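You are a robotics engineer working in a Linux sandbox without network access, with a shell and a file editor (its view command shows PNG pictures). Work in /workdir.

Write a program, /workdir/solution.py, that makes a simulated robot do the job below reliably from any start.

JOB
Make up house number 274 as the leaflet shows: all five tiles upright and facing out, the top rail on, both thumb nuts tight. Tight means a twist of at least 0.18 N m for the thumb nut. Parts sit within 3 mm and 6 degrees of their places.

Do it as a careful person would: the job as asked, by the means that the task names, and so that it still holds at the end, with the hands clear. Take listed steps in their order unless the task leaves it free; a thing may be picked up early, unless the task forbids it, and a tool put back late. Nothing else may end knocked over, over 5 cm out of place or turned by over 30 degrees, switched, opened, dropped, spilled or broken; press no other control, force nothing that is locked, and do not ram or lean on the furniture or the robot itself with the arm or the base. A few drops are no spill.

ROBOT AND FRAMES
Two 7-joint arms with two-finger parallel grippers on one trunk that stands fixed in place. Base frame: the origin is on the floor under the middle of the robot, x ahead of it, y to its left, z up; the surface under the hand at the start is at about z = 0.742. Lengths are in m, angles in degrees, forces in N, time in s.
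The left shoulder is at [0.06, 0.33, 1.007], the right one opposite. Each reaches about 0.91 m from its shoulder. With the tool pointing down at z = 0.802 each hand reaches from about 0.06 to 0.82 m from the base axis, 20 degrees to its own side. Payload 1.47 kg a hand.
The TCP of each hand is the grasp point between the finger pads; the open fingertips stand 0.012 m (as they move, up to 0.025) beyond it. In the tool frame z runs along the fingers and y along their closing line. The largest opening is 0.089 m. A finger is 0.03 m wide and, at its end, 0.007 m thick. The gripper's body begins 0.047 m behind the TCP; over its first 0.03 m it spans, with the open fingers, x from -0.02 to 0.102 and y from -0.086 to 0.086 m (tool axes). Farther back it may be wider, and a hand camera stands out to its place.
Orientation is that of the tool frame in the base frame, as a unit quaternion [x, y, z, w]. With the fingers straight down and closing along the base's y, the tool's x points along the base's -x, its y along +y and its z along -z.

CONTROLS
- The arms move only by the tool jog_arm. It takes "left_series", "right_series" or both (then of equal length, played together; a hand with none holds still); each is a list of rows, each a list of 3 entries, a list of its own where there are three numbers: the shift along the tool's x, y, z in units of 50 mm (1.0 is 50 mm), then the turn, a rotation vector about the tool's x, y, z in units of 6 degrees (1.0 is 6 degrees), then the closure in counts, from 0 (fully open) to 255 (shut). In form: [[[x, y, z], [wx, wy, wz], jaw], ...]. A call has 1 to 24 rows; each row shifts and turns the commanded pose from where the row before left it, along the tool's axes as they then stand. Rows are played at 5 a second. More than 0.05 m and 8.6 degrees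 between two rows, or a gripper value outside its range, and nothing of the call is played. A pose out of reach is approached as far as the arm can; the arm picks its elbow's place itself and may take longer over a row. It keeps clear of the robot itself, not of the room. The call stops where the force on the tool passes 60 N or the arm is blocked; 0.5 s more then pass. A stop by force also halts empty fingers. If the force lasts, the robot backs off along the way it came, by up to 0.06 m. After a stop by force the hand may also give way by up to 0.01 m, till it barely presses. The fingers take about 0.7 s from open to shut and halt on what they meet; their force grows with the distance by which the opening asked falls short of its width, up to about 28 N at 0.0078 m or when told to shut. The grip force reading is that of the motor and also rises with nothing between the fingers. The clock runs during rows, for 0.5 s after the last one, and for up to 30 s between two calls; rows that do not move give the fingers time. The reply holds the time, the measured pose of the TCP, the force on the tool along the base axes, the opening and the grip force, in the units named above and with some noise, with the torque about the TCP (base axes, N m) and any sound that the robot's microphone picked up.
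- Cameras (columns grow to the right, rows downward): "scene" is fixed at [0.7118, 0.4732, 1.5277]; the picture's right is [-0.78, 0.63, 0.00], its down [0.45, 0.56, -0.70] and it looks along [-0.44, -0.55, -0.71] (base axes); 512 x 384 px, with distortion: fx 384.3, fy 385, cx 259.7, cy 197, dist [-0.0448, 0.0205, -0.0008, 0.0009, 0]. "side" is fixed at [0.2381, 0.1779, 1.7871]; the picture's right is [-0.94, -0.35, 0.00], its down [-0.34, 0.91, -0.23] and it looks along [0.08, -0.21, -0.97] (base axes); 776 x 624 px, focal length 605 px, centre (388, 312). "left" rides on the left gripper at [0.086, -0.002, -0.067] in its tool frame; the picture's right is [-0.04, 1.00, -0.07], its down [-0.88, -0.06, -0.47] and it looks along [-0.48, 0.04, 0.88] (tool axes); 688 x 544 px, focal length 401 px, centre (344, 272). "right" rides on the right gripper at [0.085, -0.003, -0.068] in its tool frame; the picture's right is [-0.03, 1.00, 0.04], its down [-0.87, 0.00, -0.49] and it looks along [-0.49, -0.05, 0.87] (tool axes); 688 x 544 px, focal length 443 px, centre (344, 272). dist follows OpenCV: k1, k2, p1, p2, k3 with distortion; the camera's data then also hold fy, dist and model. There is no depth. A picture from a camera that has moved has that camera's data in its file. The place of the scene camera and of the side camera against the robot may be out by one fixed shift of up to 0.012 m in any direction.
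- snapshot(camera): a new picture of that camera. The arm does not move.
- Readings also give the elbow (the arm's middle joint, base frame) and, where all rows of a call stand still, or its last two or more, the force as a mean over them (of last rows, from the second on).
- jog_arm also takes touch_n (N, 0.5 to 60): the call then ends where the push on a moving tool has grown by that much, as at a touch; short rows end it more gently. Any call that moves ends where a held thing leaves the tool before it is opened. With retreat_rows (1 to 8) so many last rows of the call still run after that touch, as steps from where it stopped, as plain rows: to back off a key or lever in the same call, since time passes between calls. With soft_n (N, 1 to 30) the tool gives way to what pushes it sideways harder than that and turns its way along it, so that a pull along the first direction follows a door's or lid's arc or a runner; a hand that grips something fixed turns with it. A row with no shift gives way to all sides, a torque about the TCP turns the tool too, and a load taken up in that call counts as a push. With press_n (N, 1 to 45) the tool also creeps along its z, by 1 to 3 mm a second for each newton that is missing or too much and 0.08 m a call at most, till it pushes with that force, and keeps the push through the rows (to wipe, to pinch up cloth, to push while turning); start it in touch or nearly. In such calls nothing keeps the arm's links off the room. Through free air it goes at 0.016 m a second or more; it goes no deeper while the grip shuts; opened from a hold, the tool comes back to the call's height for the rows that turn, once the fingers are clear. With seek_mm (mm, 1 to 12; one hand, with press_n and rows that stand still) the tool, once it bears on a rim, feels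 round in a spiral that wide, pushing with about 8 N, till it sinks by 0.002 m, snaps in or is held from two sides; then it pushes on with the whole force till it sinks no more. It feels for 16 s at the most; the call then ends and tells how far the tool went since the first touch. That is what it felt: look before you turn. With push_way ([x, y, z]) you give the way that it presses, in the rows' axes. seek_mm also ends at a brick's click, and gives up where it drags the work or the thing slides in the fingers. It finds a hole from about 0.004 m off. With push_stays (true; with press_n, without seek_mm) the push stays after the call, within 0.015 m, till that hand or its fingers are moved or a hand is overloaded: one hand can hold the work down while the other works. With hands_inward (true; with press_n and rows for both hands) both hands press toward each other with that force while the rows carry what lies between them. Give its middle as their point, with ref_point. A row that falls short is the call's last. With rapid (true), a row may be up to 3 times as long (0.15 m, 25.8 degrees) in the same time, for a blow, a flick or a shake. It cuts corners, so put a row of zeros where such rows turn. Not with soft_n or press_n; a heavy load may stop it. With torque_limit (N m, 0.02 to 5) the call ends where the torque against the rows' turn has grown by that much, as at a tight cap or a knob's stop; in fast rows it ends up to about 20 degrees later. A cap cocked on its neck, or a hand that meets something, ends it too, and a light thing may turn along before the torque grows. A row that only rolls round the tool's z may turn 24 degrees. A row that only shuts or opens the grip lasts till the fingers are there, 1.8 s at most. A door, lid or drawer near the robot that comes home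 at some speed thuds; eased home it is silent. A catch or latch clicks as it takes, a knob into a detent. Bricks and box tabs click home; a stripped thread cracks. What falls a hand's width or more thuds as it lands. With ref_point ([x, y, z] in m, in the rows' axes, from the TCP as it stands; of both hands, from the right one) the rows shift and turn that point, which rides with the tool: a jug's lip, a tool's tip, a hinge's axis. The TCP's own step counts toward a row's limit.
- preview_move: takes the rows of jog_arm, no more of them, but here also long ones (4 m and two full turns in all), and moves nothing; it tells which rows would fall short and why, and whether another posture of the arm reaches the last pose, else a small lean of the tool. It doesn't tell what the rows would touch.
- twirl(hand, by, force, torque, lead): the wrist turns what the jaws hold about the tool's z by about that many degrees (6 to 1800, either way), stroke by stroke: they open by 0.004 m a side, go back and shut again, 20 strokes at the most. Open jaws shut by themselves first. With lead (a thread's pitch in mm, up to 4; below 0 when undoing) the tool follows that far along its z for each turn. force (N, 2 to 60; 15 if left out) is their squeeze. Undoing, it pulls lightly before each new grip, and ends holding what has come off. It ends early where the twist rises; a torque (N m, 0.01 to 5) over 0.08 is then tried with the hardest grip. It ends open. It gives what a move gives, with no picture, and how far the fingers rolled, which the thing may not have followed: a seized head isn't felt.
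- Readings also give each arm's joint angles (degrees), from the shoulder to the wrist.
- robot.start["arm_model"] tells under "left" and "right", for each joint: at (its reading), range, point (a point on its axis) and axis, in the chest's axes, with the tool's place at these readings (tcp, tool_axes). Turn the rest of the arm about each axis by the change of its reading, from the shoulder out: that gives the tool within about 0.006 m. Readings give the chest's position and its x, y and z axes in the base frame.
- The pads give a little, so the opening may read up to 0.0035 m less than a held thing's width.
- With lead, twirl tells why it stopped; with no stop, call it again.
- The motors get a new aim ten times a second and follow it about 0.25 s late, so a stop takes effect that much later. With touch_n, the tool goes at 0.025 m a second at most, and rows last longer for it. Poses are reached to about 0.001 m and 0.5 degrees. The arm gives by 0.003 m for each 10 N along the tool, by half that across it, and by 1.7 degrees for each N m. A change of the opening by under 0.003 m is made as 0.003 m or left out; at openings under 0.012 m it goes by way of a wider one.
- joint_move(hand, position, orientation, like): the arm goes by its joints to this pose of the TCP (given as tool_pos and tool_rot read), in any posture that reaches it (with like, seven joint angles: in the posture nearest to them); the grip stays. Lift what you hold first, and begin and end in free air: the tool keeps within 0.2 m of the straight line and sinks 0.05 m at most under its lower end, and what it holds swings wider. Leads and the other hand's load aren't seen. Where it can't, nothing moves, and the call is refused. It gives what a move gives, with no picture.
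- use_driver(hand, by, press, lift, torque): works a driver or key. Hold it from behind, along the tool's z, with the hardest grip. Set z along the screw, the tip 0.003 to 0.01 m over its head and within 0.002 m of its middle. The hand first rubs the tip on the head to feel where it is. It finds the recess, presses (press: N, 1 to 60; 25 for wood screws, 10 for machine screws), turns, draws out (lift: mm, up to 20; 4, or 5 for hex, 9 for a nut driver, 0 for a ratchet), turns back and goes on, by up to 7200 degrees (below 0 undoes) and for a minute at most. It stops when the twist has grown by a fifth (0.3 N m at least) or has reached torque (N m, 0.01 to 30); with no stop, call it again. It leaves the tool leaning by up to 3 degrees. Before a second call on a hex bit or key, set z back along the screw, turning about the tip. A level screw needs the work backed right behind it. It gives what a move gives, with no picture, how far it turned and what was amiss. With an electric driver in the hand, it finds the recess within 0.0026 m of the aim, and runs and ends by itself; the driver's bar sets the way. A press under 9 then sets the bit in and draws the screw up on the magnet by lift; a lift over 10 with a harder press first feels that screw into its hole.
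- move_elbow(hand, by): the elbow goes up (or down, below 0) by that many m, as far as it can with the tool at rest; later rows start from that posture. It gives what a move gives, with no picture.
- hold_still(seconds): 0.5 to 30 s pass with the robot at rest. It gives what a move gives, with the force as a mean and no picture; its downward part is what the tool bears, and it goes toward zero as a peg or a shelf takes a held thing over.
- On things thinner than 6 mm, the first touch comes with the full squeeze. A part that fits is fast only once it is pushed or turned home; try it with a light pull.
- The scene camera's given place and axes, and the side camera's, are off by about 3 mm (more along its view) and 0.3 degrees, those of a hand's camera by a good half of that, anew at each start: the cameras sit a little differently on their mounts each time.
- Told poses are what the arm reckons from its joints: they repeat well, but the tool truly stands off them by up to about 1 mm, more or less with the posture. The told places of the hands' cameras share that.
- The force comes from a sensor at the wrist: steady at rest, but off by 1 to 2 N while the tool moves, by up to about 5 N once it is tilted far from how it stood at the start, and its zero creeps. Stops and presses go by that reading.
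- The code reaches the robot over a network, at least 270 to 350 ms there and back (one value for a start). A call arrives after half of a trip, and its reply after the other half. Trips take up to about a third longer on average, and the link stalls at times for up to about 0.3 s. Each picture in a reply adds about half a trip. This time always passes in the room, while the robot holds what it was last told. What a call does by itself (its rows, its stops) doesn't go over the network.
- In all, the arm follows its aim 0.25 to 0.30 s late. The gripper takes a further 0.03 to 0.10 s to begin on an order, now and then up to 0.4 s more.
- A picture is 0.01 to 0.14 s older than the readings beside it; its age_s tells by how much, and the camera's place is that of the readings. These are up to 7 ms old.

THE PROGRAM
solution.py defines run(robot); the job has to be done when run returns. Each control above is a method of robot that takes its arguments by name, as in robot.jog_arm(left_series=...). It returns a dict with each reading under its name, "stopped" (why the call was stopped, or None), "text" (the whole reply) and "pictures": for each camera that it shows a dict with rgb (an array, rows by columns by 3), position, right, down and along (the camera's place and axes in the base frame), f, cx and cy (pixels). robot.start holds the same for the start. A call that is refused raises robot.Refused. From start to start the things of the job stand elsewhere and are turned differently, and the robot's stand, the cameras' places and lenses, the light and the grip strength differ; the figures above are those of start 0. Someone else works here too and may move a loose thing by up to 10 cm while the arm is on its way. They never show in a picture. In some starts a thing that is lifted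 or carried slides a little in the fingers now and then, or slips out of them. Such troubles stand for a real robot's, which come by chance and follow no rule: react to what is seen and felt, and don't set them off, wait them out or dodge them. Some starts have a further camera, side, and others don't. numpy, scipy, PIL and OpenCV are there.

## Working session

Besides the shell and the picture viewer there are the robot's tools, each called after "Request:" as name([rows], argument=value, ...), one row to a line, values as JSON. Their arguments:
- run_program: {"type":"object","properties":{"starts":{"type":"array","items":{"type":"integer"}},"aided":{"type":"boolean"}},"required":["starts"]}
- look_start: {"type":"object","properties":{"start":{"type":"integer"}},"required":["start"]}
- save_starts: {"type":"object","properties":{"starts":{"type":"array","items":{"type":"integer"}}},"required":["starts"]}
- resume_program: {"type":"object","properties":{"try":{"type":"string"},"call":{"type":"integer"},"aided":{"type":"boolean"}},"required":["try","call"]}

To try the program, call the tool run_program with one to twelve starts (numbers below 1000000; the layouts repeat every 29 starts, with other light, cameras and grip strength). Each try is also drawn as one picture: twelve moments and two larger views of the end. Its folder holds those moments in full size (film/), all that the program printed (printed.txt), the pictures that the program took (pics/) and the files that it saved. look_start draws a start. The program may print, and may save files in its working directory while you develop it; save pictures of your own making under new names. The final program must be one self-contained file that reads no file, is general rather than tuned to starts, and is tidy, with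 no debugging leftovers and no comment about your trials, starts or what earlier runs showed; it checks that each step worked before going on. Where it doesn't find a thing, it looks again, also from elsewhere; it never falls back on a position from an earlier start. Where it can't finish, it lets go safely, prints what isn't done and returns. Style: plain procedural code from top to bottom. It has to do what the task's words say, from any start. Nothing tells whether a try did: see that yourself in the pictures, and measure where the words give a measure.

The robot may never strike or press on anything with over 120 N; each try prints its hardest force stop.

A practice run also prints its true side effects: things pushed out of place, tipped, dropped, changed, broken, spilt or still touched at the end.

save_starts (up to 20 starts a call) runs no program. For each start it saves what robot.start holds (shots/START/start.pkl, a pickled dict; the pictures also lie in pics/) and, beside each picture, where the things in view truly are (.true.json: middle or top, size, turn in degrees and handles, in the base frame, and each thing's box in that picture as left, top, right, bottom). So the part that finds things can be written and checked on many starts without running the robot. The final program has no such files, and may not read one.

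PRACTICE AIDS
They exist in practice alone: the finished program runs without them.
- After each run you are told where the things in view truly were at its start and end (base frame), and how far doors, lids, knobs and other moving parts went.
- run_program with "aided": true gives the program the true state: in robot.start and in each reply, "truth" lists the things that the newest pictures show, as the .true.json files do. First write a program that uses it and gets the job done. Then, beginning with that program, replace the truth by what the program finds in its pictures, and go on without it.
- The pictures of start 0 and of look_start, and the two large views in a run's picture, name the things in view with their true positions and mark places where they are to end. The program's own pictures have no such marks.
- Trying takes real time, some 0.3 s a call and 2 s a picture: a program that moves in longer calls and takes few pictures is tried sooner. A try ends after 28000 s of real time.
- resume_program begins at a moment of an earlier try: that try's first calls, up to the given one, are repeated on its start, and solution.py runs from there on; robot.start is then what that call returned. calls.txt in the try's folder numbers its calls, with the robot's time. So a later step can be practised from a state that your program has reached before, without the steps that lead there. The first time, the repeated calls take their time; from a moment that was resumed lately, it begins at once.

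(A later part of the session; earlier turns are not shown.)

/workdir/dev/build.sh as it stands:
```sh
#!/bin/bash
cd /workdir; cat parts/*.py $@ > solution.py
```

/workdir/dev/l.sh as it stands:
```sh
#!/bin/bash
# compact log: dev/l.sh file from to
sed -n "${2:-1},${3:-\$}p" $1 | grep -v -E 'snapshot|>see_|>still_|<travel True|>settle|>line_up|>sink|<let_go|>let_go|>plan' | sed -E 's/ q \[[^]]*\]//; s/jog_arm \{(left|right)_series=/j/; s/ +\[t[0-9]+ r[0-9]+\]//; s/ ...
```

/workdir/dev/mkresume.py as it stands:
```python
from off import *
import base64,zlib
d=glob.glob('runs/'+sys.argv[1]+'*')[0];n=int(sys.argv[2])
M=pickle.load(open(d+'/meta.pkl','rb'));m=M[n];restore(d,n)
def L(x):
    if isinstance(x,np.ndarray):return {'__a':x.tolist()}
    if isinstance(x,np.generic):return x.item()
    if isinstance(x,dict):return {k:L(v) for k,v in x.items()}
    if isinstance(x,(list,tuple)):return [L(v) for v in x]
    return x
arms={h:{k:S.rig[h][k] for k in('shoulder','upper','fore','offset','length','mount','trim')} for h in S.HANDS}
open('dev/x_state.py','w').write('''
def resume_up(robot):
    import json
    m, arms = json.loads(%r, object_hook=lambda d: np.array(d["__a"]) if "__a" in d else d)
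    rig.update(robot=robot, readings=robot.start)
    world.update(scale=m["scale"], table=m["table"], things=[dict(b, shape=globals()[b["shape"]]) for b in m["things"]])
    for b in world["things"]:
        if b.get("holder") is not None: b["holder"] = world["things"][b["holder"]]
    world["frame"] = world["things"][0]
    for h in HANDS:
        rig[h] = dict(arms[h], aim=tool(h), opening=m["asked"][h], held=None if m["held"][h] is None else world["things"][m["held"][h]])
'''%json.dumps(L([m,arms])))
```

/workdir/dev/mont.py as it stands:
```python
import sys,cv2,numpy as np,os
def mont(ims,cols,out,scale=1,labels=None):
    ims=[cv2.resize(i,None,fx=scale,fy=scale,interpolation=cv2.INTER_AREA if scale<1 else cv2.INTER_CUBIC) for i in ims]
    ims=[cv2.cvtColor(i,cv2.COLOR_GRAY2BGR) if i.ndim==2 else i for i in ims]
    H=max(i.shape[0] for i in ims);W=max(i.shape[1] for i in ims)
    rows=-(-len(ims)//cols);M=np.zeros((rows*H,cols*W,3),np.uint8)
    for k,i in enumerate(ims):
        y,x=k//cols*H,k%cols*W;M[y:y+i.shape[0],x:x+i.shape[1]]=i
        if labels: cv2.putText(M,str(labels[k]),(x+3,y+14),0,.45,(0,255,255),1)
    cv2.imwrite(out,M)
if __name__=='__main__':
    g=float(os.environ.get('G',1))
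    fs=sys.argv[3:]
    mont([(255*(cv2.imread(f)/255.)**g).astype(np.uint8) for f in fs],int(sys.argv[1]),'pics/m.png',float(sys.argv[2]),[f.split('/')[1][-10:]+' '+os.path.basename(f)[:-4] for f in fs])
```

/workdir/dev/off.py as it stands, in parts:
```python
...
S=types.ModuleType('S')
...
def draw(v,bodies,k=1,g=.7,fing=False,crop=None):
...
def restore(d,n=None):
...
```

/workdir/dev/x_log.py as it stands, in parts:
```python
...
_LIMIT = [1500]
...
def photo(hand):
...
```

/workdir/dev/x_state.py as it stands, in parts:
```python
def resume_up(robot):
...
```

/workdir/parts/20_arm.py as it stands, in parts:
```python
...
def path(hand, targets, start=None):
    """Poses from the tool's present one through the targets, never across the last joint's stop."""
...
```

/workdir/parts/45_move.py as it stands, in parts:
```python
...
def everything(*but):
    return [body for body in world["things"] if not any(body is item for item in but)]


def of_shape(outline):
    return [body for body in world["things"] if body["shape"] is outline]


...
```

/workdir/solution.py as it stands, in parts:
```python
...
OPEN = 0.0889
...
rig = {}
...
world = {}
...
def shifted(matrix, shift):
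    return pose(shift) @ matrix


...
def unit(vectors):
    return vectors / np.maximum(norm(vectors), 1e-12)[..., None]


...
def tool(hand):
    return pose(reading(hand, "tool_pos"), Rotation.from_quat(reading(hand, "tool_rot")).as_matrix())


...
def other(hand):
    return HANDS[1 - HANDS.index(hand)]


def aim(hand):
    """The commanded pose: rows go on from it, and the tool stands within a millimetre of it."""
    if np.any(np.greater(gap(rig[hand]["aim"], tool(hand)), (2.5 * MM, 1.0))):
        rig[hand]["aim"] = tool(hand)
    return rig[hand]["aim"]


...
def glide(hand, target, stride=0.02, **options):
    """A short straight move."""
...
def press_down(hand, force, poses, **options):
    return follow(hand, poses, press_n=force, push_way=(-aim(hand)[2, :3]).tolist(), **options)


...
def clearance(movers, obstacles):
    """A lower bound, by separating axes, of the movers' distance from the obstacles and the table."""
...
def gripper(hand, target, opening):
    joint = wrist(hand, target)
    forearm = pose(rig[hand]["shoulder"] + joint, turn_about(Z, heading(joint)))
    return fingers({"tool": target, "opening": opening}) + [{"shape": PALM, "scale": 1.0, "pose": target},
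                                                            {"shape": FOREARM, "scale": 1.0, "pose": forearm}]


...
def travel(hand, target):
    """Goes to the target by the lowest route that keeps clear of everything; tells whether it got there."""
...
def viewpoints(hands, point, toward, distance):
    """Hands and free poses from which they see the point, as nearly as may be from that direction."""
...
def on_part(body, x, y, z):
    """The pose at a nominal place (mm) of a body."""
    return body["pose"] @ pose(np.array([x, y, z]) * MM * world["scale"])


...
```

Request:
run_program(starts=[58,86,79,60])

```text
start 58: the program ran to its end; ended at 777 s after 335 calls; force stops 0; side effects: none; picture: runs/021_start58/film.png
truly, at the start (base frame, m): sprig tile middle [0.323, -0.02, 0.792], turned -84.0 degrees; number two tile middle [0.306, 0.133, 0.792], turned -84.0 degrees; number seven tile middle [0.299, -0.246, 0.792], turned 81.0 degrees; number four tile middle [0.287, -0.322, 0.792], turned -100.0 degrees; sprig tile middle [0.298, 0.21, 0.792], turned -83.0 degrees; top rail middle [0.384, -0.19, 0.762], turned -103.0 degrees; thumb nut middle [0.374, 0.215, 0.749], turned -17.0 degrees; thumb nut middle [0.494, -0.412, 0.749], turned 149.0 degrees; number one tile middle [0.312, -0.17, 0.792], turned -99.0 degrees; sign frame middle [0.501, -0.138, 0.814], turned -93.0 degrees; number nine tile middle [0.314, 0.056, 0.792], turned -84.0 degrees; slotted holder middle [0.31, 0.095, 0.753], turned -84.0 degrees; slotted holder middle [0.293, -0.284, 0.753], turned -99.0 degrees; number five tile middle [0.274, -0.398, 0.792], turned -99.0 degrees
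truly, at the end (base frame, m): sprig tile middle [0.508, -0.02, 0.811], turned -93.0 degrees; number two tile middle [0.504, -0.079, 0.811], turned -93.0 degrees; number seven tile middle [0.501, -0.14, 0.811], turned -93.0 degrees; number four tile middle [0.498, -0.2, 0.811], turned -93.0 degrees; sprig tile middle [0.495, -0.258, 0.811], turned -93.0 degrees; top rail middle [0.502, -0.14, 0.87], turned -93.0 degrees; thumb nut middle [0.511, 0.021, 0.87], turned 169.0 degrees; thumb nut middle [0.492, -0.3, 0.87], turned -128.0 degrees; number five tile middle [0.274, -0.398, 0.792], turned -99.0 degrees; slotted holder middle [0.293, -0.284, 0.753], turned -99.0 degrees; corner piece middle [0.216, -0.704, 0.748], turned -74.0 degrees
truly, parts that move: door lever turns from 0 (shut) to 40 (open) degrees: -0 at the start, -0 to -0 on the way, -0 at the end

start 86: the program ran to its end; ended at 544 s after 273 calls; force stops 0; side effects: sign nut0 is still touched; picture: runs/021_start86/film.png
truly, at the start (base frame, m): sprig tile middle [0.672, 0.222, 0.783], turned 84.0 degrees; number two tile middle [0.564, -0.27, 0.783], turned -94.0 degrees; number seven tile middle [0.65, 0.005, 0.783], turned 85.0 degrees; number four tile middle [0.665, 0.149, 0.783], turned 84.0 degrees; sprig tile middle [0.567, -0.197, 0.783], turned -92.0 degrees; top rail middle [0.713, -0.048, 0.754], turned -99.0 degrees; thumb nut middle [0.534, 0.193, 0.742], turned -124.0 degrees; thumb nut middle [0.699, -0.295, 0.742], turned -156.0 degrees; number one tile middle [0.57, -0.125, 0.783], turned -92.0 degrees; slotted holder middle [0.566, -0.234, 0.746], turned -92.0 degrees; number five tile middle [0.562, -0.343, 0.783], turned -92.0 degrees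; number nine tile middle [0.658, 0.077, 0.783], turned -96.0 degrees; slotted holder middle [0.661, 0.113, 0.746], turned -96.0 degrees
truly, at the end (base frame, m): sprig tile middle [0.801, -0.154, 0.8], turned -93.0 degrees; number two tile middle [0.811, 0.015, 0.8], turned -93.0 degrees; number seven tile middle [0.808, -0.041, 0.8], turned -93.0 degrees; number four tile middle [0.804, -0.098, 0.8], turned -93.0 degrees; sprig tile middle [0.814, 0.071, 0.8], turned -93.0 degrees; top rail middle [0.807, -0.041, 0.856], turned -93.0 degrees; thumb nut middle [0.819, 0.113, 0.891], turned -101.0 degrees; thumb nut middle [0.699, -0.295, 0.742], turned -156.0 degrees; sign frame middle [0.808, -0.041, 0.803], turned -93.0 degrees; number nine tile middle [0.657, 0.077, 0.783], turned -96.0 degrees; slotted holder middle [0.661, 0.113, 0.746], turned -96.0 degrees; number one tile middle [0.57, -0.125, 0.783], turned -92.0 degrees; leaflet middle [1.031, -0.171, 0.864], turned -81.0 degrees
Not done: failed

start 79: the program ran to its end; ended at 246 s after 104 calls; force stops 0; side effects: the hand isn't clear of sign four; picture: runs/021_start79/film.png
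truly, at the start (base frame, m): sprig tile middle [0.428, 0.072, 0.787], turned 144.0 degrees; number two tile middle [0.728, -0.224, 0.787], turned -39.0 degrees; number seven tile middle [0.368, 0.116, 0.787], turned 145.0 degrees; number four tile middle [0.671, -0.178, 0.787], turned 140.0 degrees; sprig tile middle [0.547, -0.016, 0.787], turned 145.0 degrees; top rail middle [0.58, 0.091, 0.758], turned -36.0 degrees; thumb nut middle [0.567, 0.399, 0.746], turned 50.0 degrees; thumb nut middle [0.751, -0.056, 0.746], turned -120.0 degrees; number nine tile middle [0.487, 0.028, 0.787], turned -36.0 degrees; slotted holder middle [0.458, 0.05, 0.75], turned -36.0 degrees; number one tile middle [0.613, -0.131, 0.787], turned -39.0 degrees
truly, at the end (base frame, m): sprig tile middle [0.639, 0.179, 0.805], turned -46.0 degrees; number two tile middle [0.728, -0.224, 0.787], turned -39.0 degrees; number seven tile middle [0.368, 0.116, 0.787], turned 145.0 degrees; number four tile middle [0.671, -0.178, 0.787], turned 140.0 degrees; sprig tile middle [0.8, 0.014, 0.805], turned -45.0 degrees; top rail middle [0.58, 0.091, 0.758], turned -36.0 degrees; thumb nut middle [0.567, 0.399, 0.746], turned 50.0 degrees; thumb nut middle [0.751, -0.056, 0.746], turned -120.0 degrees; number five tile middle [0.786, -0.271, 0.787], turned -39.0 degrees; slotted holder middle [0.7, -0.201, 0.75], turned -39.0 degrees; number one tile middle [0.613, -0.131, 0.787], turned -39.0 degrees; sign frame middle [0.72, 0.096, 0.808], turned -46.0 degrees; star piece middle [1.002, -0.401, 0.745], turned 23.0 degrees; number nine tile middle [0.487, 0.028, 0.787], turned -36.0 degrees; edge piece middle [1.093, -0.315, 0.745], turned 123.0 degrees; slotted holder middle [0.457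, 0.05, 0.75], turned -36.0 degrees
Not done: failed

start 60: the program ran to its end; ended at 301 s after 149 calls; force stops 0; side effects: sign seven is still touched; picture: runs/021_start60/film.png
truly, at the start (base frame, m): sprig tile middle [0.515, -0.2, 0.788], turned -69.0 degrees; number two tile middle [0.468, -0.073, 0.788], turned -69.0 degrees; number seven tile middle [0.639, -0.328, 0.788], turned 141.0 degrees; number four tile middle [0.444, -0.01, 0.788], turned 111.0 degrees; sprig tile middle [0.691, -0.371, 0.788], turned 141.0 degrees; top rail middle [0.611, -0.051, 0.761], turned 130.0 degrees; thumb nut middle [0.438, 0.063, 0.75], turned -86.0 degrees; thumb nut middle [0.762, -0.302, 0.75], turned -70.0 degrees; number nine tile middle [0.492, -0.136, 0.788], turned -69.0 degrees; number one tile middle [0.587, -0.285, 0.788], turned -39.0 degrees; slotted holder middle [0.48, -0.105, 0.754], turned -69.0 degrees; slotted holder middle [0.665, -0.349, 0.754], turned -39.0 degrees; sign frame middle [0.727, -0.106, 0.807], turned -51.0 degrees
truly, at the end (base frame, m): sprig tile middle [0.661, -0.024, 0.804], turned -51.0 degrees; number two tile middle [0.694, -0.065, 0.804], turned -51.0 degrees; number seven tile middle [0.728, -0.106, 0.864], turned -51.0 degrees; number four tile middle [0.444, -0.01, 0.788], turned 111.0 degrees; sprig tile middle [0.794, -0.188, 0.804], turned -51.0 degrees; top rail middle [0.611, -0.051, 0.761], turned 130.0 degrees; thumb nut middle [0.438, 0.063, 0.75], turned -86.0 degrees; thumb nut middle [0.762, -0.302, 0.75], turned -70.0 degrees; sign frame middle [0.728, -0.106, 0.807], turned -51.0 degrees; leaflet middle [0.884, 0.043, 0.873], turned -40.0 degrees; number one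 tile middle [0.587, -0.285, 0.788], turned -39.0 degrees; number nine tile middle [0.492, -0.136, 0.788], turned -69.0 degrees; slotted holder middle [0.48, -0.105, 0.754], turned -69.0 degrees; slotted holder middle [0.665, -0.349, 0.754], turned -39.0 degrees; number five tile middle [0.743, -0.414, 0.788], turned -39.0 degrees; door lever middle [0.679, 0.643, 1.024], turned to -0.0 degrees (shut 0.0, open 40.0)
truly, parts that move: door lever turns from 0 (shut) to 40 (open) degrees: -0 at the start, -0 to -0 on the way, -0 at the end
Not done: failed
```

```bash
cd /workdir && sed -i 's/|>plan/|>plan|>reach_for|<look_at|>travel|<line_up True/; s/s\/^ +\/\//s\/^ +\/\/; s\/push_way=\\[[^]]*\\]\/\/; s\/ \\((left|right) hand\\): the force on the tool changed.*\/ touch\//' dev/l.sh; for s in 86 79; do echo == $s; dev/l.sh runs/021_start$s/log.txt | tail -14; done; echo == 60;  dev/l.sh runs/021_start60/log.txt | tail -48 | grep -v see_seat | head -32
```

```text
== 86
#262 move_elbow {hand=left by=0.2} <813.5 108.6 905.3 y11.5 t40.0@11> w25.6 F [0.2, 0.5, -1.4] T [-0.05, -0.07, -0.05] left hand out of reach, approached as far as the ar
<see_in_hand True NUT<818.8 110.1 876.3 y11.5 t1.0@22> fit0.62
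#264 j2} <813.1 107.9 892.7 y11.4 t41.0@11> w25.6 F [0.0, 0.3, -1.4] T [-0.04, -0.1, -0.04] 
#265 j1} <813.1 108.1 892.6 y11.4 t41.0@11> w25.6 F [0.1, 0.5, -1.3] T [-0.06, -0.09, -0.05] 
#266 j11 touch_n=3} <813.4 108.3 887.9 y11.4 t41.0@11> w25.6 F [0.5, 0.8, 0.1] T [-0.04, -0.02, -0.04] stopped in row 9 touch
<sink 0.01117 NUT<819.1 110.0 859.0 y11.5 t0.0@94> fit0.62
#267 j4 press_n=5  seek_mm=3} <811.6 109.4 884.4 y9.2 t41.4@8> w24.8 F [1.6, -1.5, 2.5] T [-0.07, -0.22, -0.21] the left tool went since the first touch: [-0.0017, 0.0016
#268 j12 press_n=4  torque_limit=0.25} <813.5 114.9 884.0 y-50.6 t41.3@-51> w24.4 F [1.6, -2.7, 3.4] T [-0.01, -0.1, -0.02] 
#269 j7 touch_n=7} <813.2 115.0 884.1 y-50.6 t41.3@-52> w24.4 F [2.2, -2.6, -2.0] T [-0.01, -0.22, -0.04] 
#270 j1} <812.0 115.4 884.5 y-50.6 t40.7@-52> w24.4 F [3.1, -2.8, -10.1] T [0.04, -0.31, -0.05] 
#271 j12} <814.9 112.1 913.9 y11.7 t40.3@11> w24.4 F [0.4, 0.7, -1.2] T [-0.07, -0.04, -0.07] 
#272 move_elbow {hand=left by=0.2} <814.6 112.2 914.1 y11.8 t40.3@11> w24.4 F [0.4, 0.3, -1.4] T [-0.02, -0.06, -0.02] left hand out of reach, approached as far as the ar
<travel False
<set_nut False NUT<820.1 113.7 885.1 y11.6 t0.8@41> fit0.62
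== 79
<still_there True TILEsprig<801.0 14.4 806.5 y-45.5 t0.0@113> fit0.82
<fit_tile None
>fit_tile 1
<plan  TILE2<728.5 -225.2 787.9 y-39.0 t0.0@-176>
<plan  TILE2<728.5 -225.2 787.9 y-39.0 t0.0@-176>
>take TILE2<728.5 -225.2 787.9 y-39.0 t0.0@-176> 
#98 j24} <298.2 469.0 1118.6 y17.5 t1.0@-54> w15.0 F [0.6, -0.6, -0.7] T [0.08, 0.08, 0.0] 
#99 j3} <280.3 479.7 1117.7 y20.0 t0.0@0> w15.0 F [0.2, -0.6, -0.9] T [0.07, 0.02, 0.01] 
#100 j23} <727.4 -226.6 887.3 y50.9 t29.8@51> w59.5 F [0.2, 0.0, 0.8] T [-0.03, 0.05, 0.03] 
<still_there True TILE2<727.9 -224.3 787.8 y-39.4 t0.0@50> fit0.64
#102 j6 touch_n=6} <727.2 -225.6 862.5 y50.5 t29.8@50> w59.5 F [0.0, 0.0, 0.8] T [-0.06, 0.03, 0.01] 
<still_there False TILE2<727.9 -224.3 787.8 y-39.4 t0.0@50> fit0.40
<reach_for False TILE2<727.9 -224.3 787.8 y-39.4 t0.0@50> fit0.40
<take False TILE2<727.9 -224.3 787.8 y-39.4 t0.0@50> fit0.40
== 60
#115 j7} <725.4 -105.0 937.9 y128.8 t20.0@-50> w7.6 F [-0.2, 0.2, -0.3] T [-0.06, -0.03, 0.01] 
<see_in_hand True TILE7<726.0 -105.9 888.9 y-51.1 t1.8@-59> fit0.65
#117 j1} <726.2 -104.9 930.9 y128.7 t21.8@-51> w7.6 F [-0.9, 0.7, -0.7] T [-0.14, -0.12, 0.03] 
#118 j1} <726.4 -105.1 931.2 y128.8 t21.7@-51> w7.6 F [-0.5, 0.6, -0.5] T [-0.12, -0.06, 0.02] 
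<see_in_hand True TILE7<728.5 -108.5 881.5 y-51.2 t0.9@-45> fit0.68
#120 j3} <724.8 -103.0 910.6 y129.2 t22.3@-50> w7.6 F [-0.2, 0.5, -0.3] T [-0.09, -0.03, 0.01] 
#121 j1} <725.0 -103.2 911.0 y129.2 t22.3@-50> w7.6 F [-0.2, 0.5, -0.4] T [-0.09, -0.04, 0.01] 
#122 j8 touch_n=4} <725.6 -103.0 906.2 y129.2 t22.3@-50> w7.6 F [-0.4, 1.0, 1.0] T [-0.11, -0.07, 0.0] stopped in row 6 touch
<sink 0.05362 TILE7<728.2 -106.7 856.5 y-50.8 t0.3@-77> fit0.68
#123 j1} <724.6 -103.8 914.1 y129.2 t22.3@-50> w7.6 F [-0.7, 0.4, -0.6] T [-0.1, -0.1, 0.03] 
<see_in_hand True TILE7<727.6 -107.8 864.6 y-50.8 t0.3@-76> fit0.70
#125 j1} <724.6 -103.6 911.0 y129.2 t22.3@-50> w7.6 F [-0.6, 0.4, 0.0] T [-0.08, -0.09, 0.02] 
#126 j8 touch_n=4} <725.1 -103.2 906.3 y129.2 t22.3@-50> w7.6 F [-0.9, 0.7, 0.9] T [-0.1, -0.09, 0.03] stopped in row 6 touch
<sink 0.05403 TILE7<728.1 -107.2 856.8 y-50.8 t0.3@-76> fit0.70
#127 j1} <724.6 -103.9 914.4 y129.2 t22.3@-50> w7.6 F [-0.2, 0.3, -0.9] T [-0.1, -0.04, 0.01] 
<see_in_hand True TILE7<727.8 -108.2 864.9 y-50.8 t0.4@-63> fit0.69
#129 j1} <724.7 -103.9 910.9 y129.2 t22.3@-50> w7.6 F [-1.1, 0.5, -0.6] T [-0.11, -0.16, 0.04] 
#130 j1} <725.6 -102.8 910.9 y129.2 t22.3@-50> w7.6 F [-0.5, 0.7, -0.4] T [-0.13, -0.08, 0.01] 
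#131 j8 touch_n=4} <725.4 -102.6 906.3 y129.2 t22.3@-50> w7.6 F [-0.8, 0.9, 0.5] T [-0.15, -0.11, 0.01] stopped in row 6 touch
<sink 0.05411 TILE7<728.6 -106.9 856.8 y-50.8 t0.4@-63> fit0.69
#132 j1} <725.3 -103.8 914.2 y129.2 t22.3@-50> w7.6 F [-0.7, 0.5, -0.6] T [-0.11, -0.1, 0.02] 
<see_in_hand True TILE7<728.5 -108.2 864.6 y-50.8 t0.2@-64> fit0.70
#134 j1} <725.3 -103.6 910.7 y129.2 t22.3@-50> w7.6 F [-0.2, 0.7, -0.7] T [-0.14, -0.04, -0.01] 
#135 j1} <724.3 -105.1 910.7 y129.2 t22.3@-50> w7.6 F [-0.5, 0.5, -0.6] T [-0.12, -0.08, 0.01] 
#136 j8 touch_n=4} <725.2 -104.1 906.3 y129.2 t22.3@-50> w7.6 F [-0.6, 0.4, 0.5] T [-0.12, -0.1, 0.01] stopped in row 6 touch
<sink 0.05407 TILE7<728.4 -108.5 856.7 y-50.8 t0.2@-64> fit0.70
#137 j1} <724.4 -104.1 914.5 y129.2 t22.3@-50> w7.6 F [-0.3, 0.0, -0.4] T [-0.05, -0.04, 0.02] 
<see_in_hand True TILE7<727.7 -108.6 864.5 y-50.8 t0.2@-59> fit0.70
#139 j1} <724.2 -103.2 910.5 y129.2 t22.3@-50> w7.6 F [-0.3, 0.4, -0.7] T [-0.1, -0.07, 0.0] 
#140 j1} <725.6 -104.1 910.8 y129.2 t22.3@-50> w7.6 F [-0.4, 0.7, -0.5] T [-0.13, -0.06, 0.0] 
#141 j8 touch_n=4} <725.6 -103.7 906.4 y129.2 t22.3@-50> w7.6 F [-0.7, 0.8, 0.5] T [-0.12, -0.1, 0.01] stopped in row 6 touch
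<sink 0.05391 TILE7<728.9 -108.2 856.4 y-50.8 t0.2@-59> fit0.70
```

```bash
cd /workdir && dev/l.sh runs/021_start60/log.txt | tail -62 | head -16;  W=330 dev/l.sh runs/021_start86/log.txt | grep -E '^#(25[4-9]|26[017]) '; python3 - <<'E'
import sys;sys.path.insert(0,'dev')
from off import *
ims=[]
for d,n in (('021_start60',116),('021_start60',124),('021_start79',101),('021_start79',103)):
    v=restore('runs/'+d,n);ims.append(draw(v,[b for b in S.everything() if len(b['shape']['edges'])],g=.7,fing=True))
mont(ims,2,'pics/m.png',1)
E
```

```text
#104 j3} <278.7 479.8 1116.1 y20.0 t0.2@-124> w14.4 F [-0.4, 0.3, 0.2] T [-0.06, -0.05, 0.01] 
#105 j19} <638.0 -329.4 884.0 y-39.4 t20.2@140> w24.8 F [0.0, -0.2, 0.4] T [0.02, -0.01, -0.02] 
<still_there True TILE7<638.4 -327.5 787.6 y140.6 t0.2@50> fit0.88
#107 j6 touch_n=6} <638.7 -328.8 860.3 y-39.4 t20.1@140> w24.8 F [0.7, -0.4, 0.3] T [0.05, 0.06, 0.0] 
<still_there True TILE7<638.4 -327.3 787.6 y140.7 t0.1@50> fit0.87
#109 j6 touch_n=6} <638.9 -328.6 835.2 y-39.4 t20.1@140> w24.8 F [0.1, -0.2, 0.4] T [0.02, 0.0, -0.01] 
<still_there True TILE7<638.5 -327.7 787.6 y140.7 t0.1@50> fit0.85
#111 j1} <638.8 -328.5 835.4 y-39.4 t20.0@140> w24.8 F [0.3, -0.3, 0.4] T [0.03, 0.03, -0.01] 
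<reach_for True TILE7<638.5 -327.7 787.6 y140.7 t0.1@50> fit0.85
#112 j2} <638.8 -328.5 835.3 y-39.4 t20.1@140> w7.6 F [0.3, -0.3, 0.3] T [0.03, 0.01, 0.0] 
#113 j4} <638.0 -328.8 869.8 y-39.5 t20.1@140> w7.6 F [0.0, -0.6, -0.3] T [0.09, -0.01, -0.03] 
<take True TILE7<637.7 -328.0 822.1 y140.6 t0.2@52> fit0.85
>set_tile TILE7<637.7 -328.0 822.1 y140.6 t0.2@52> fit0.85 
#114 j24} <709.7 -145.3 942.8 y97.9 t13.0@-52> w7.6 F [-0.2, 0.6, -0.5] T [-0.11, -0.04, 0.0] 
#115 j7} <725.4 -105.0 937.9 y128.8 t20.0@-50> w7.6 F [-0.2, 0.2, -0.3] T [-0.06, -0.03, 0.01] 
<see_in_hand True TILE7<726.0 -105.9 888.9 y-51.1 t1.8@-59> fit0.65
#254 j2} <813.2 107.9 889.5 y11.2 t40.5@11> w25.6 F [-0.1, 0.2, -0.9] T [-0.03, -0.07, -0.02] 
#255 j1} <813.1 107.9 889.6 y11.3 t40.4@11> w25.6 F [0.2, 0.2, -1.0] T [-0.03, -0.04, -0.02] 
#256 j8 touch_n=3} <813.3 107.9 888.0 y11.3 t40.4@11> w25.6 F [-0.1, 0.5, 0.3] T [-0.04, -0.04, -0.03] stopped in row 6 touch
#257 j4 press_n=5  soft_n=2} <813.4 107.8 887.9 y11.4 t40.8@11> w25.6 F [-0.6, 0.8, 4.6] T [0.01, -0.02, -0.02] 
#258 j12 press_n=4  torque_limit=0.25} <815.3 113.0 887.8 y-48.8 t41.0@-48> w25.6 F [0.1, 0.4, 3.1] T [-0.1, -0.04, -0.03] 
#259 j7 touch_n=7} <814.9 113.3 887.9 y-48.5 t40.5@-48> w25.6 F [0.4, 0.3, -1.0] T [-0.09, 0.01, -0.05] 
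#260 j1} <814.9 113.5 899.1 y-48.5 t40.6@-49> w25.6 F [-0.1, 0.6, -1.4] T [-0.14, -0.05, -0.04] 
#261 j12} <813.5 108.7 905.3 y11.5 t40.3@10> w25.6 F [0.1, 0.3, -1.3] T [-0.03, -0.08, -0.03] 
#267 j4 press_n=5  seek_mm=3} <811.6 109.4 884.4 y9.2 t41.4@8> w24.8 F [1.6, -1.5, 2.5] T [-0.07, -0.22, -0.21] the left tool went since the first touch: [-0.0017, 0.0016, -0.0035]
```

View /workdir/pics/m.png

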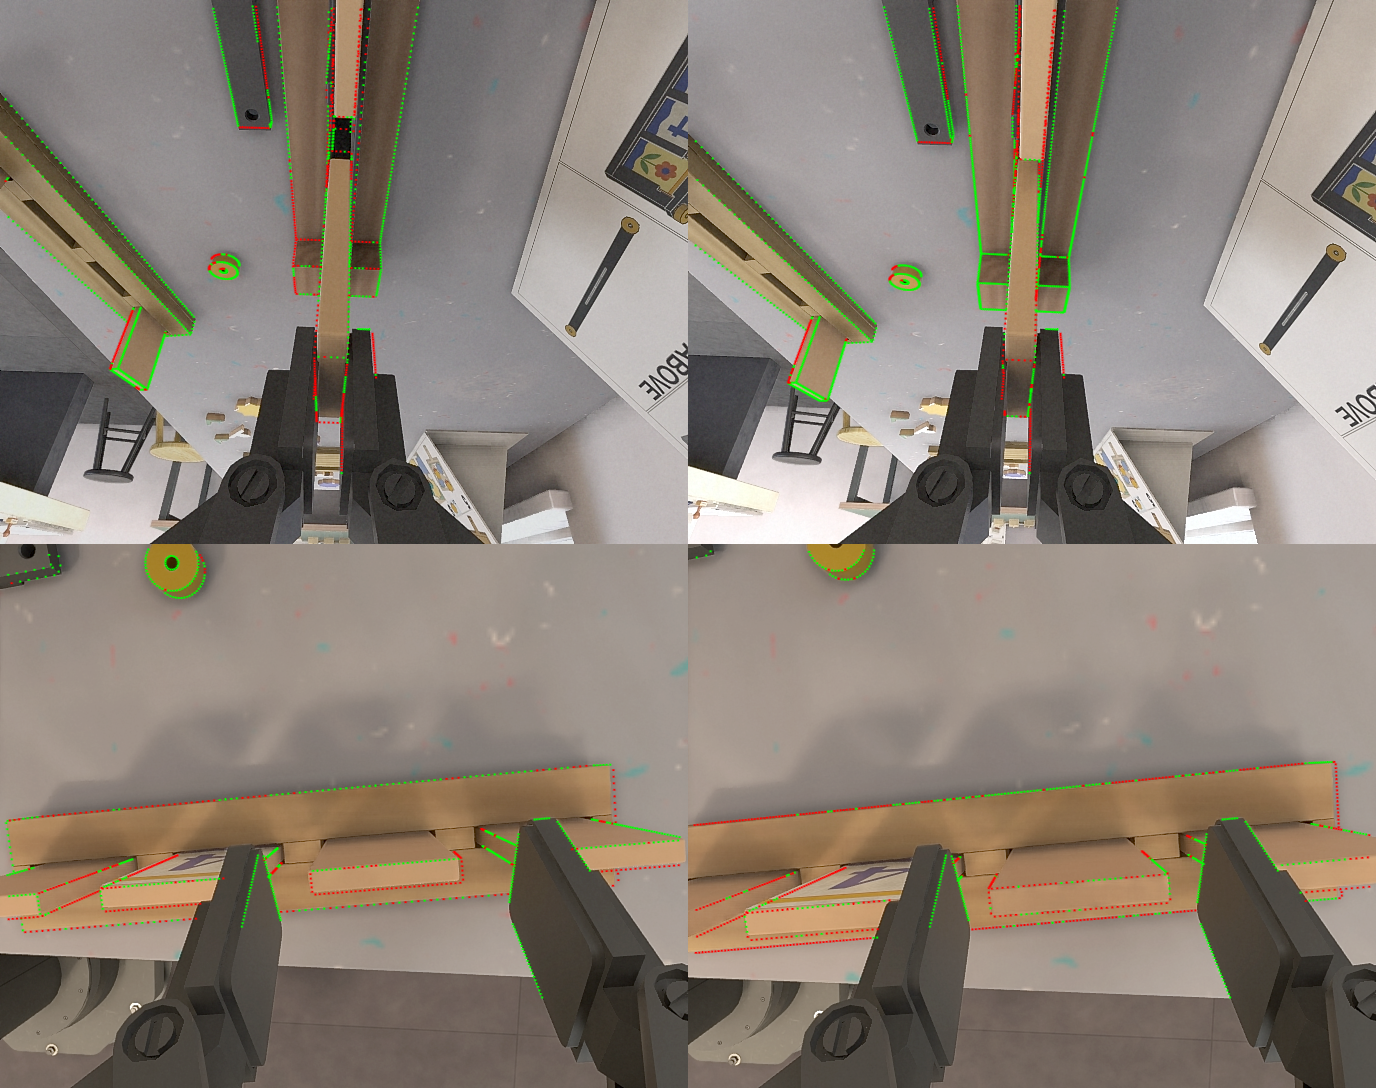

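```bash
cd /workdir && W=150 dev/l.sh runs/021_start58/log.txt | awk '/>set_rail/,/<set_rail/; />set_nut/,/<set_nut/' | grep -E 'touch|press|<set'; for s in 58 86 79 60; do echo $s $(grep '<sink' runs/021_start$s/log.txt | awk '{printf "%.1f ",$2*1000}'); done;  W=150 dev/l.sh runs/021_start58/log.txt | tail -12; grep -E '^>fit_|run_down' runs/021_start58/log.txt | cut -c1-90
```

```text
#188 j5 touch_n=4} <501.4 -140.9 889.9 y86.6 t0.3@-73> w21.3 F [0.5, 0.3, -1.8] T [-0.02, 0.04, 0.02] 
#189 j12 press_n=8  soft_n=2} <502.5 -140.8 877.3 y86.6 t0.5@-32> w21.3 F [-1.0, -0.7, 5.7] T [0.05, 0.07, 0.05] 
<set_rail True RAIL<502.8 -140.4 851.0 y86.7 t0.3@-127> fit0.78
#212 j11 touch_n=3} <511.2 22.9 901.0 y-48.4 t0.6@-24> w26.0 F [-0.5, 0.5, -1.3] T [0.02, 0.02, -0.01] stopped in row 6 touch
#213 j4 press_n=5  soft_n=2} <511.2 22.6 899.1 y-48.4 t0.6@-24> w26.0 F [-1.3, 2.0, 5.2] T [0.08, 0.15, -0.01] 
#214 j12 press_n=4  torque_limit=0.25} <512.2 23.2 898.9 y-108.6 t0.6@-99> w25.5 F [-0.6, 3.1, 4.1] T [0.05, 0.01, 0.01] 
#215 j7 touch_n=7} <511.7 23.0 898.9 y-108.6 t0.6@-99> w25.5 F [0.8, 0.3, -2.8] T [0.04, -0.03, -0.01] stopped in row 7 touch
#216 j2 touch_n=9} <511.7 23.0 898.9 y-108.6 t0.6@-107> w25.5 F [0.0, 0.7, 1.6] T [0.06, 0.03, -0.02] 
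<set_nut True NUT<511.3 21.8 870.8 y-108.7 t0.2@80> fit0.79
#284 j11 touch_n=3} <493.3 -299.9 899.2 y86.9 t0.7@94> w26.0 F [-1.0, 0.0, 0.1] T [0.03, 0.03, 0.01] stopped in row 9 touch
#285 j4 press_n=5  soft_n=2} <493.6 -299.9 899.2 y86.9 t0.8@88> w26.0 F [-1.8, -1.0, 3.1] T [0.06, 0.07, 0.02] 
#286 j12 press_n=4  torque_limit=0.25} <493.9 -299.8 898.8 y26.7 t0.7@13> w25.5 F [-1.7, -1.5, 3.8] T [-0.01, 0.05, 0.02] 
#287 j7 touch_n=7} <493.0 -299.5 898.8 y26.8 t0.6@13> w25.5 F [-0.7, 0.0, -0.9] T [-0.03, 0.05, 0.02] stopped in row 7 touch
#288 j1 touch_n=9} <493.3 -299.6 898.8 y26.8 t0.5@13> w25.5 F [-1.0, 1.0, -1.9] T [0.0, 0.05, 0.01] 
<set_nut True NUT<493.0 -299.7 869.5 y26.8 t0.5@51> fit0.79
58 51.3 -0.4 51.9 0.7 51.1 1.1 63.8 51.6 1.4 66.1 66.7 52.5 1.5 15.2 12.0 9.9 8.5 8.1
86 48.9 36.2 4.9 -0.2 49.0 35.4 48.2 20.1 4.1 0.3 47.9 20.0 3.4 0.3 48.4 19.8 14.6 10.8 11.2
79 48.7 0.0 3.6 0.4 48.4 0.8
60 43.6 0.1 44.0 31.5 43.8 -0.8 53.6 54.0 54.1 54.1 53.9 54.0
#326 j13 torque_limit=0.25 rapid=True} <492.0 -299.4 890.5 y-93.4 t0.4@76> w25.5 F [-1.1, 0.3, 0.1] T [0.08, -0.06, -0.03] 
#327 j13 rapid=True} <492.8 -299.5 890.5 y87.0 t0.3@43> w39.3 F [0.0, -0.1, 0.3] T [0.0, 0.0, 0.0] 
#328 j13 torque_limit=0.25 rapid=True} <492.3 -299.7 889.6 y30.3 t0.1@105> w25.5 F [0.1, 0.4, 0.4] T [0.02, -0.02, -0.27] stopped in row 7 (right hand
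#329 j5 rapid=True} <491.5 -299.0 891.1 y87.2 t0.0@0> w38.7 F [0.2, -0.1, 0.3] T [0.0, 0.01, -0.01] 
#330 j21 torque_limit=0.3} <492.5 -299.0 890.9 y73.9 t0.2@-8> w26.0 F [0.5, 0.3, -0.1] T [0.1, 0.03, -0.09] stopped in row 11 (right hand): the torque
#331 j2 rapid=True} <492.2 -299.2 889.8 y87.0 t0.2@-1> w39.3 F [0.1, -0.2, 0.1] T [0.02, 0.01, -0.01] 
#332 j21 torque_limit=0.3} <492.5 -298.9 890.7 y73.8 t0.2@-8> w25.5 F [-0.2, 0.2, 0.2] T [0.04, -0.03, -0.08] stopped in row 12 (right hand): the torq
#333 j2} <492.5 -298.9 890.7 y74.1 t0.1@-52> w32.0 F [-0.4, -0.1, 0.2] T [0.0, -0.08, -0.01] 
#334 j4} <491.9 -298.6 931.3 y74.1 t0.1@-52> w32.0 F [0.2, 0.0, 0.2] T [-0.01, 0.03, -0.01] 
<run_down True NUT<492.0 -299.3 870.2 y86.7 t0.0@149> fit0.82
<fit_nut None
#335 j23} <281.5 -481.7 1117.2 y-19.6 t0.2@-54> w32.0 F [0.0, -0.1, 0.3] T [0.01, 0.0, -0.01] 
>fit_tile 0   [t125 r121]
>fit_tile 4   [t171 r161]
>fit_tile 1   [t218 r204]
>fit_tile 2   [t262 r243]
>fit_tile 3   [t317 r293]
>fit_rail   [t366 r339]
>fit_nut -150   [t402 r375]
 >run_down NUT<511.7 22.4 869.8 y-48.6 t0.0@149> fit0.79   [t449 r424]
 <run_down True NUT<511.2 21.8 870.5 y56.4 t0.0@149> fit0.80
>fit_nut 150   [t581 r563]
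 >run_down NUT<492.0 -299.3 870.1 y86.7 t0.0@149> fit0.83   [t633 r621]
 <run_down True NUT<492.0 -299.3 870.2 y86.7 t0.0@149> fit0.82
```

```bash
cd /workdir && python3 dev/mkresume.py 021_start60 124 && cat > dev/x_2.py <<'E'
def peek(point, toward, d=.13, hand="left"):
    for h, target in itertools.islice(viewpoints((hand,), point, unit(toward), d), 60):
        if clearance(gripper(h, target, OPEN), gripper(other(h), tool(other(h)), OPEN)) > .03 and travel(h, target): return photo(h)
def run(robot):
    resume_up(robot)
    F = world["frame"]; hand = "right"; tile = rig[hand]["held"]; R = F["pose"][:3, :3]
    glide(hand, shifted(aim(hand), -.012 * Z), .002, touch_n=4)
    peek(on_part(F, 0, 0, 100)[:3, 3], R @ [-.3, -1, .5], .16)
    photo(hand)
    press_down(hand, 6, [aim(hand)] * 4, seek_mm=4)
    photo("left"); photo(hand)
_LIMIT[0] = 500
E
bash dev/build.sh dev/x_log.py dev/x_state.py dev/x_2.py; grep -c while solution.py; python3 -c "compile(open('solution.py').read(),'s','exec')"
```

```text
0
```

Request:
resume_program(try="021_start60", call=123)

```text
start 60: the program ran to its end; ended at 301 s after 7 calls; force stops 0; side effects: sign seven is still touched; picture: runs/022_start60/film.png
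truly, at the start (base frame, m): sprig tile middle [0.515, -0.2, 0.788], turned -69.0 degrees; number two tile middle [0.468, -0.073, 0.788], turned -69.0 degrees; number seven tile middle [0.639, -0.328, 0.788], turned 141.0 degrees; number four tile middle [0.444, -0.01, 0.788], turned 111.0 degrees; sprig tile middle [0.691, -0.371, 0.788], turned 141.0 degrees; top rail middle [0.611, -0.051, 0.761], turned 130.0 degrees; thumb nut middle [0.438, 0.063, 0.75], turned -86.0 degrees; thumb nut middle [0.762, -0.302, 0.75], turned -70.0 degrees; number nine tile middle [0.492, -0.136, 0.788], turned -69.0 degrees; number one tile middle [0.587, -0.285, 0.788], turned -39.0 degrees; slotted holder middle [0.48, -0.105, 0.754], turned -69.0 degrees; slotted holder middle [0.665, -0.349, 0.754], turned -39.0 degrees; sign frame middle [0.727, -0.106, 0.807], turned -51.0 degrees
truly, at the end (base frame, m): sprig tile middle [0.661, -0.024, 0.804], turned -51.0 degrees; number two tile middle [0.695, -0.065, 0.804], turned -51.0 degrees; number seven tile middle [0.73, -0.11, 0.856], turned -49.0 degrees; number four tile middle [0.444, -0.01, 0.788], turned 111.0 degrees; sprig tile middle [0.794, -0.188, 0.804], turned -51.0 degrees; top rail middle [0.611, -0.051, 0.761], turned 130.0 degrees; thumb nut middle [0.438, 0.063, 0.75], turned -86.0 degrees; thumb nut middle [0.762, -0.302, 0.75], turned -70.0 degrees; sign frame middle [0.728, -0.106, 0.807], turned -51.0 degrees; leaflet middle [0.884, 0.043, 0.873], turned -40.0 degrees; number one tile middle [0.587, -0.285, 0.788], turned -39.0 degrees; number nine tile middle [0.492, -0.136, 0.788], turned -69.0 degrees; slotted holder middle [0.48, -0.105, 0.754], turned -69.0 degrees; slotted holder middle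 [0.665, -0.349, 0.754], turned -39.0 degrees; number five tile middle [0.743, -0.414, 0.788], turned -39.0 degrees
truly, parts that move: door lever turns from 0 (shut) to 40 (open) degrees: -0 at the start, -0 to -0 on the way, -0 at the end
```

```bash
cd /workdir && W=430 dev/l.sh runs/022_start60/log.txt; P=$(ls runs/022_start60/pics/*left.png); G=.6 python3 dev/mont.py 2 1.1 $P
```

```text
#1 j7 touch_n=4} <724.9 -103.1 906.1 y129.2 t22.3@-50> w7.6 F [-0.9, 0.6, 0.5] T [-0.12, -0.12, 0.02] stopped in row 7 touch
#2 j24} <504.0 67.2 1117.4 y-119.6 t47.9@-33> w14.4 F [0.8, 0.4, -0.1] T [-0.06, 0.08, -0.07] 
#3 j13} <535.8 8.1 1116.9 y-131.7 t54.4@-33> w14.4 F [0.7, 0.7, -0.2] T [-0.07, 0.05, -0.11] left hand out of reach, approached as far as the arm can: row 4 (row 4: the arm would meet the other arm; short by 0.021 m and 6.0 degrees)
<travel False
#5 j4 press_n=6  seek_mm=4} <726.0 -105.2 905.7 y130.7 t22.8@-47> w7.6 F [-0.5, 1.1, 4.8] T [-0.19, -0.21, 0.02] the right tool went since the first touch: [0.0004, -0.0024, -0.0002]
```

View /workdir/pics/m.png

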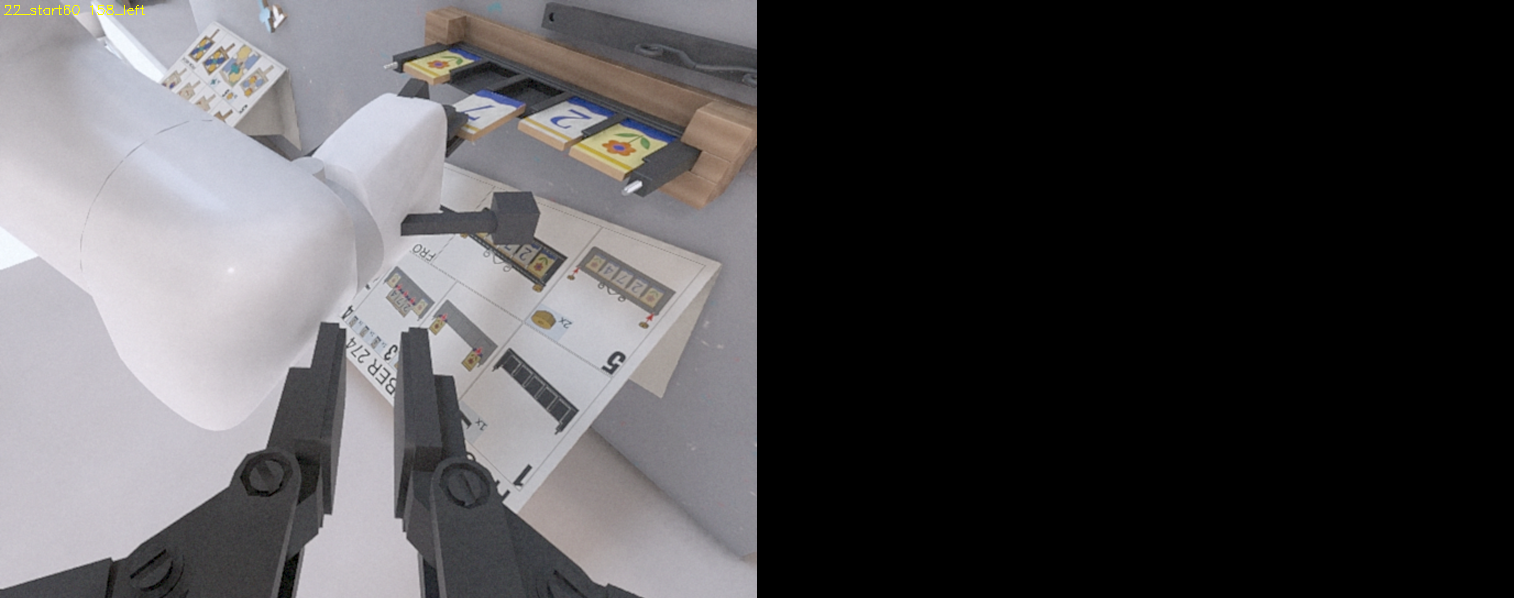

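```bash
cd /workdir
cat > dev/t11.py <<'E'
from off import *
d='runs/021_start60'
ims=[]
for n in (110,116,124):
    v=restore(d,n);t=[b for b in S.of_shape(S.TILE) if b.get('face')=='7']
    for b in ([],t):ims.append(draw(v,b,2.4,1.2,fing=bool(b))[330:1090,690:940])
mont(ims,6,'pics/m.png')
E
python3 dev/t11.py
```

```text
(no output)
```

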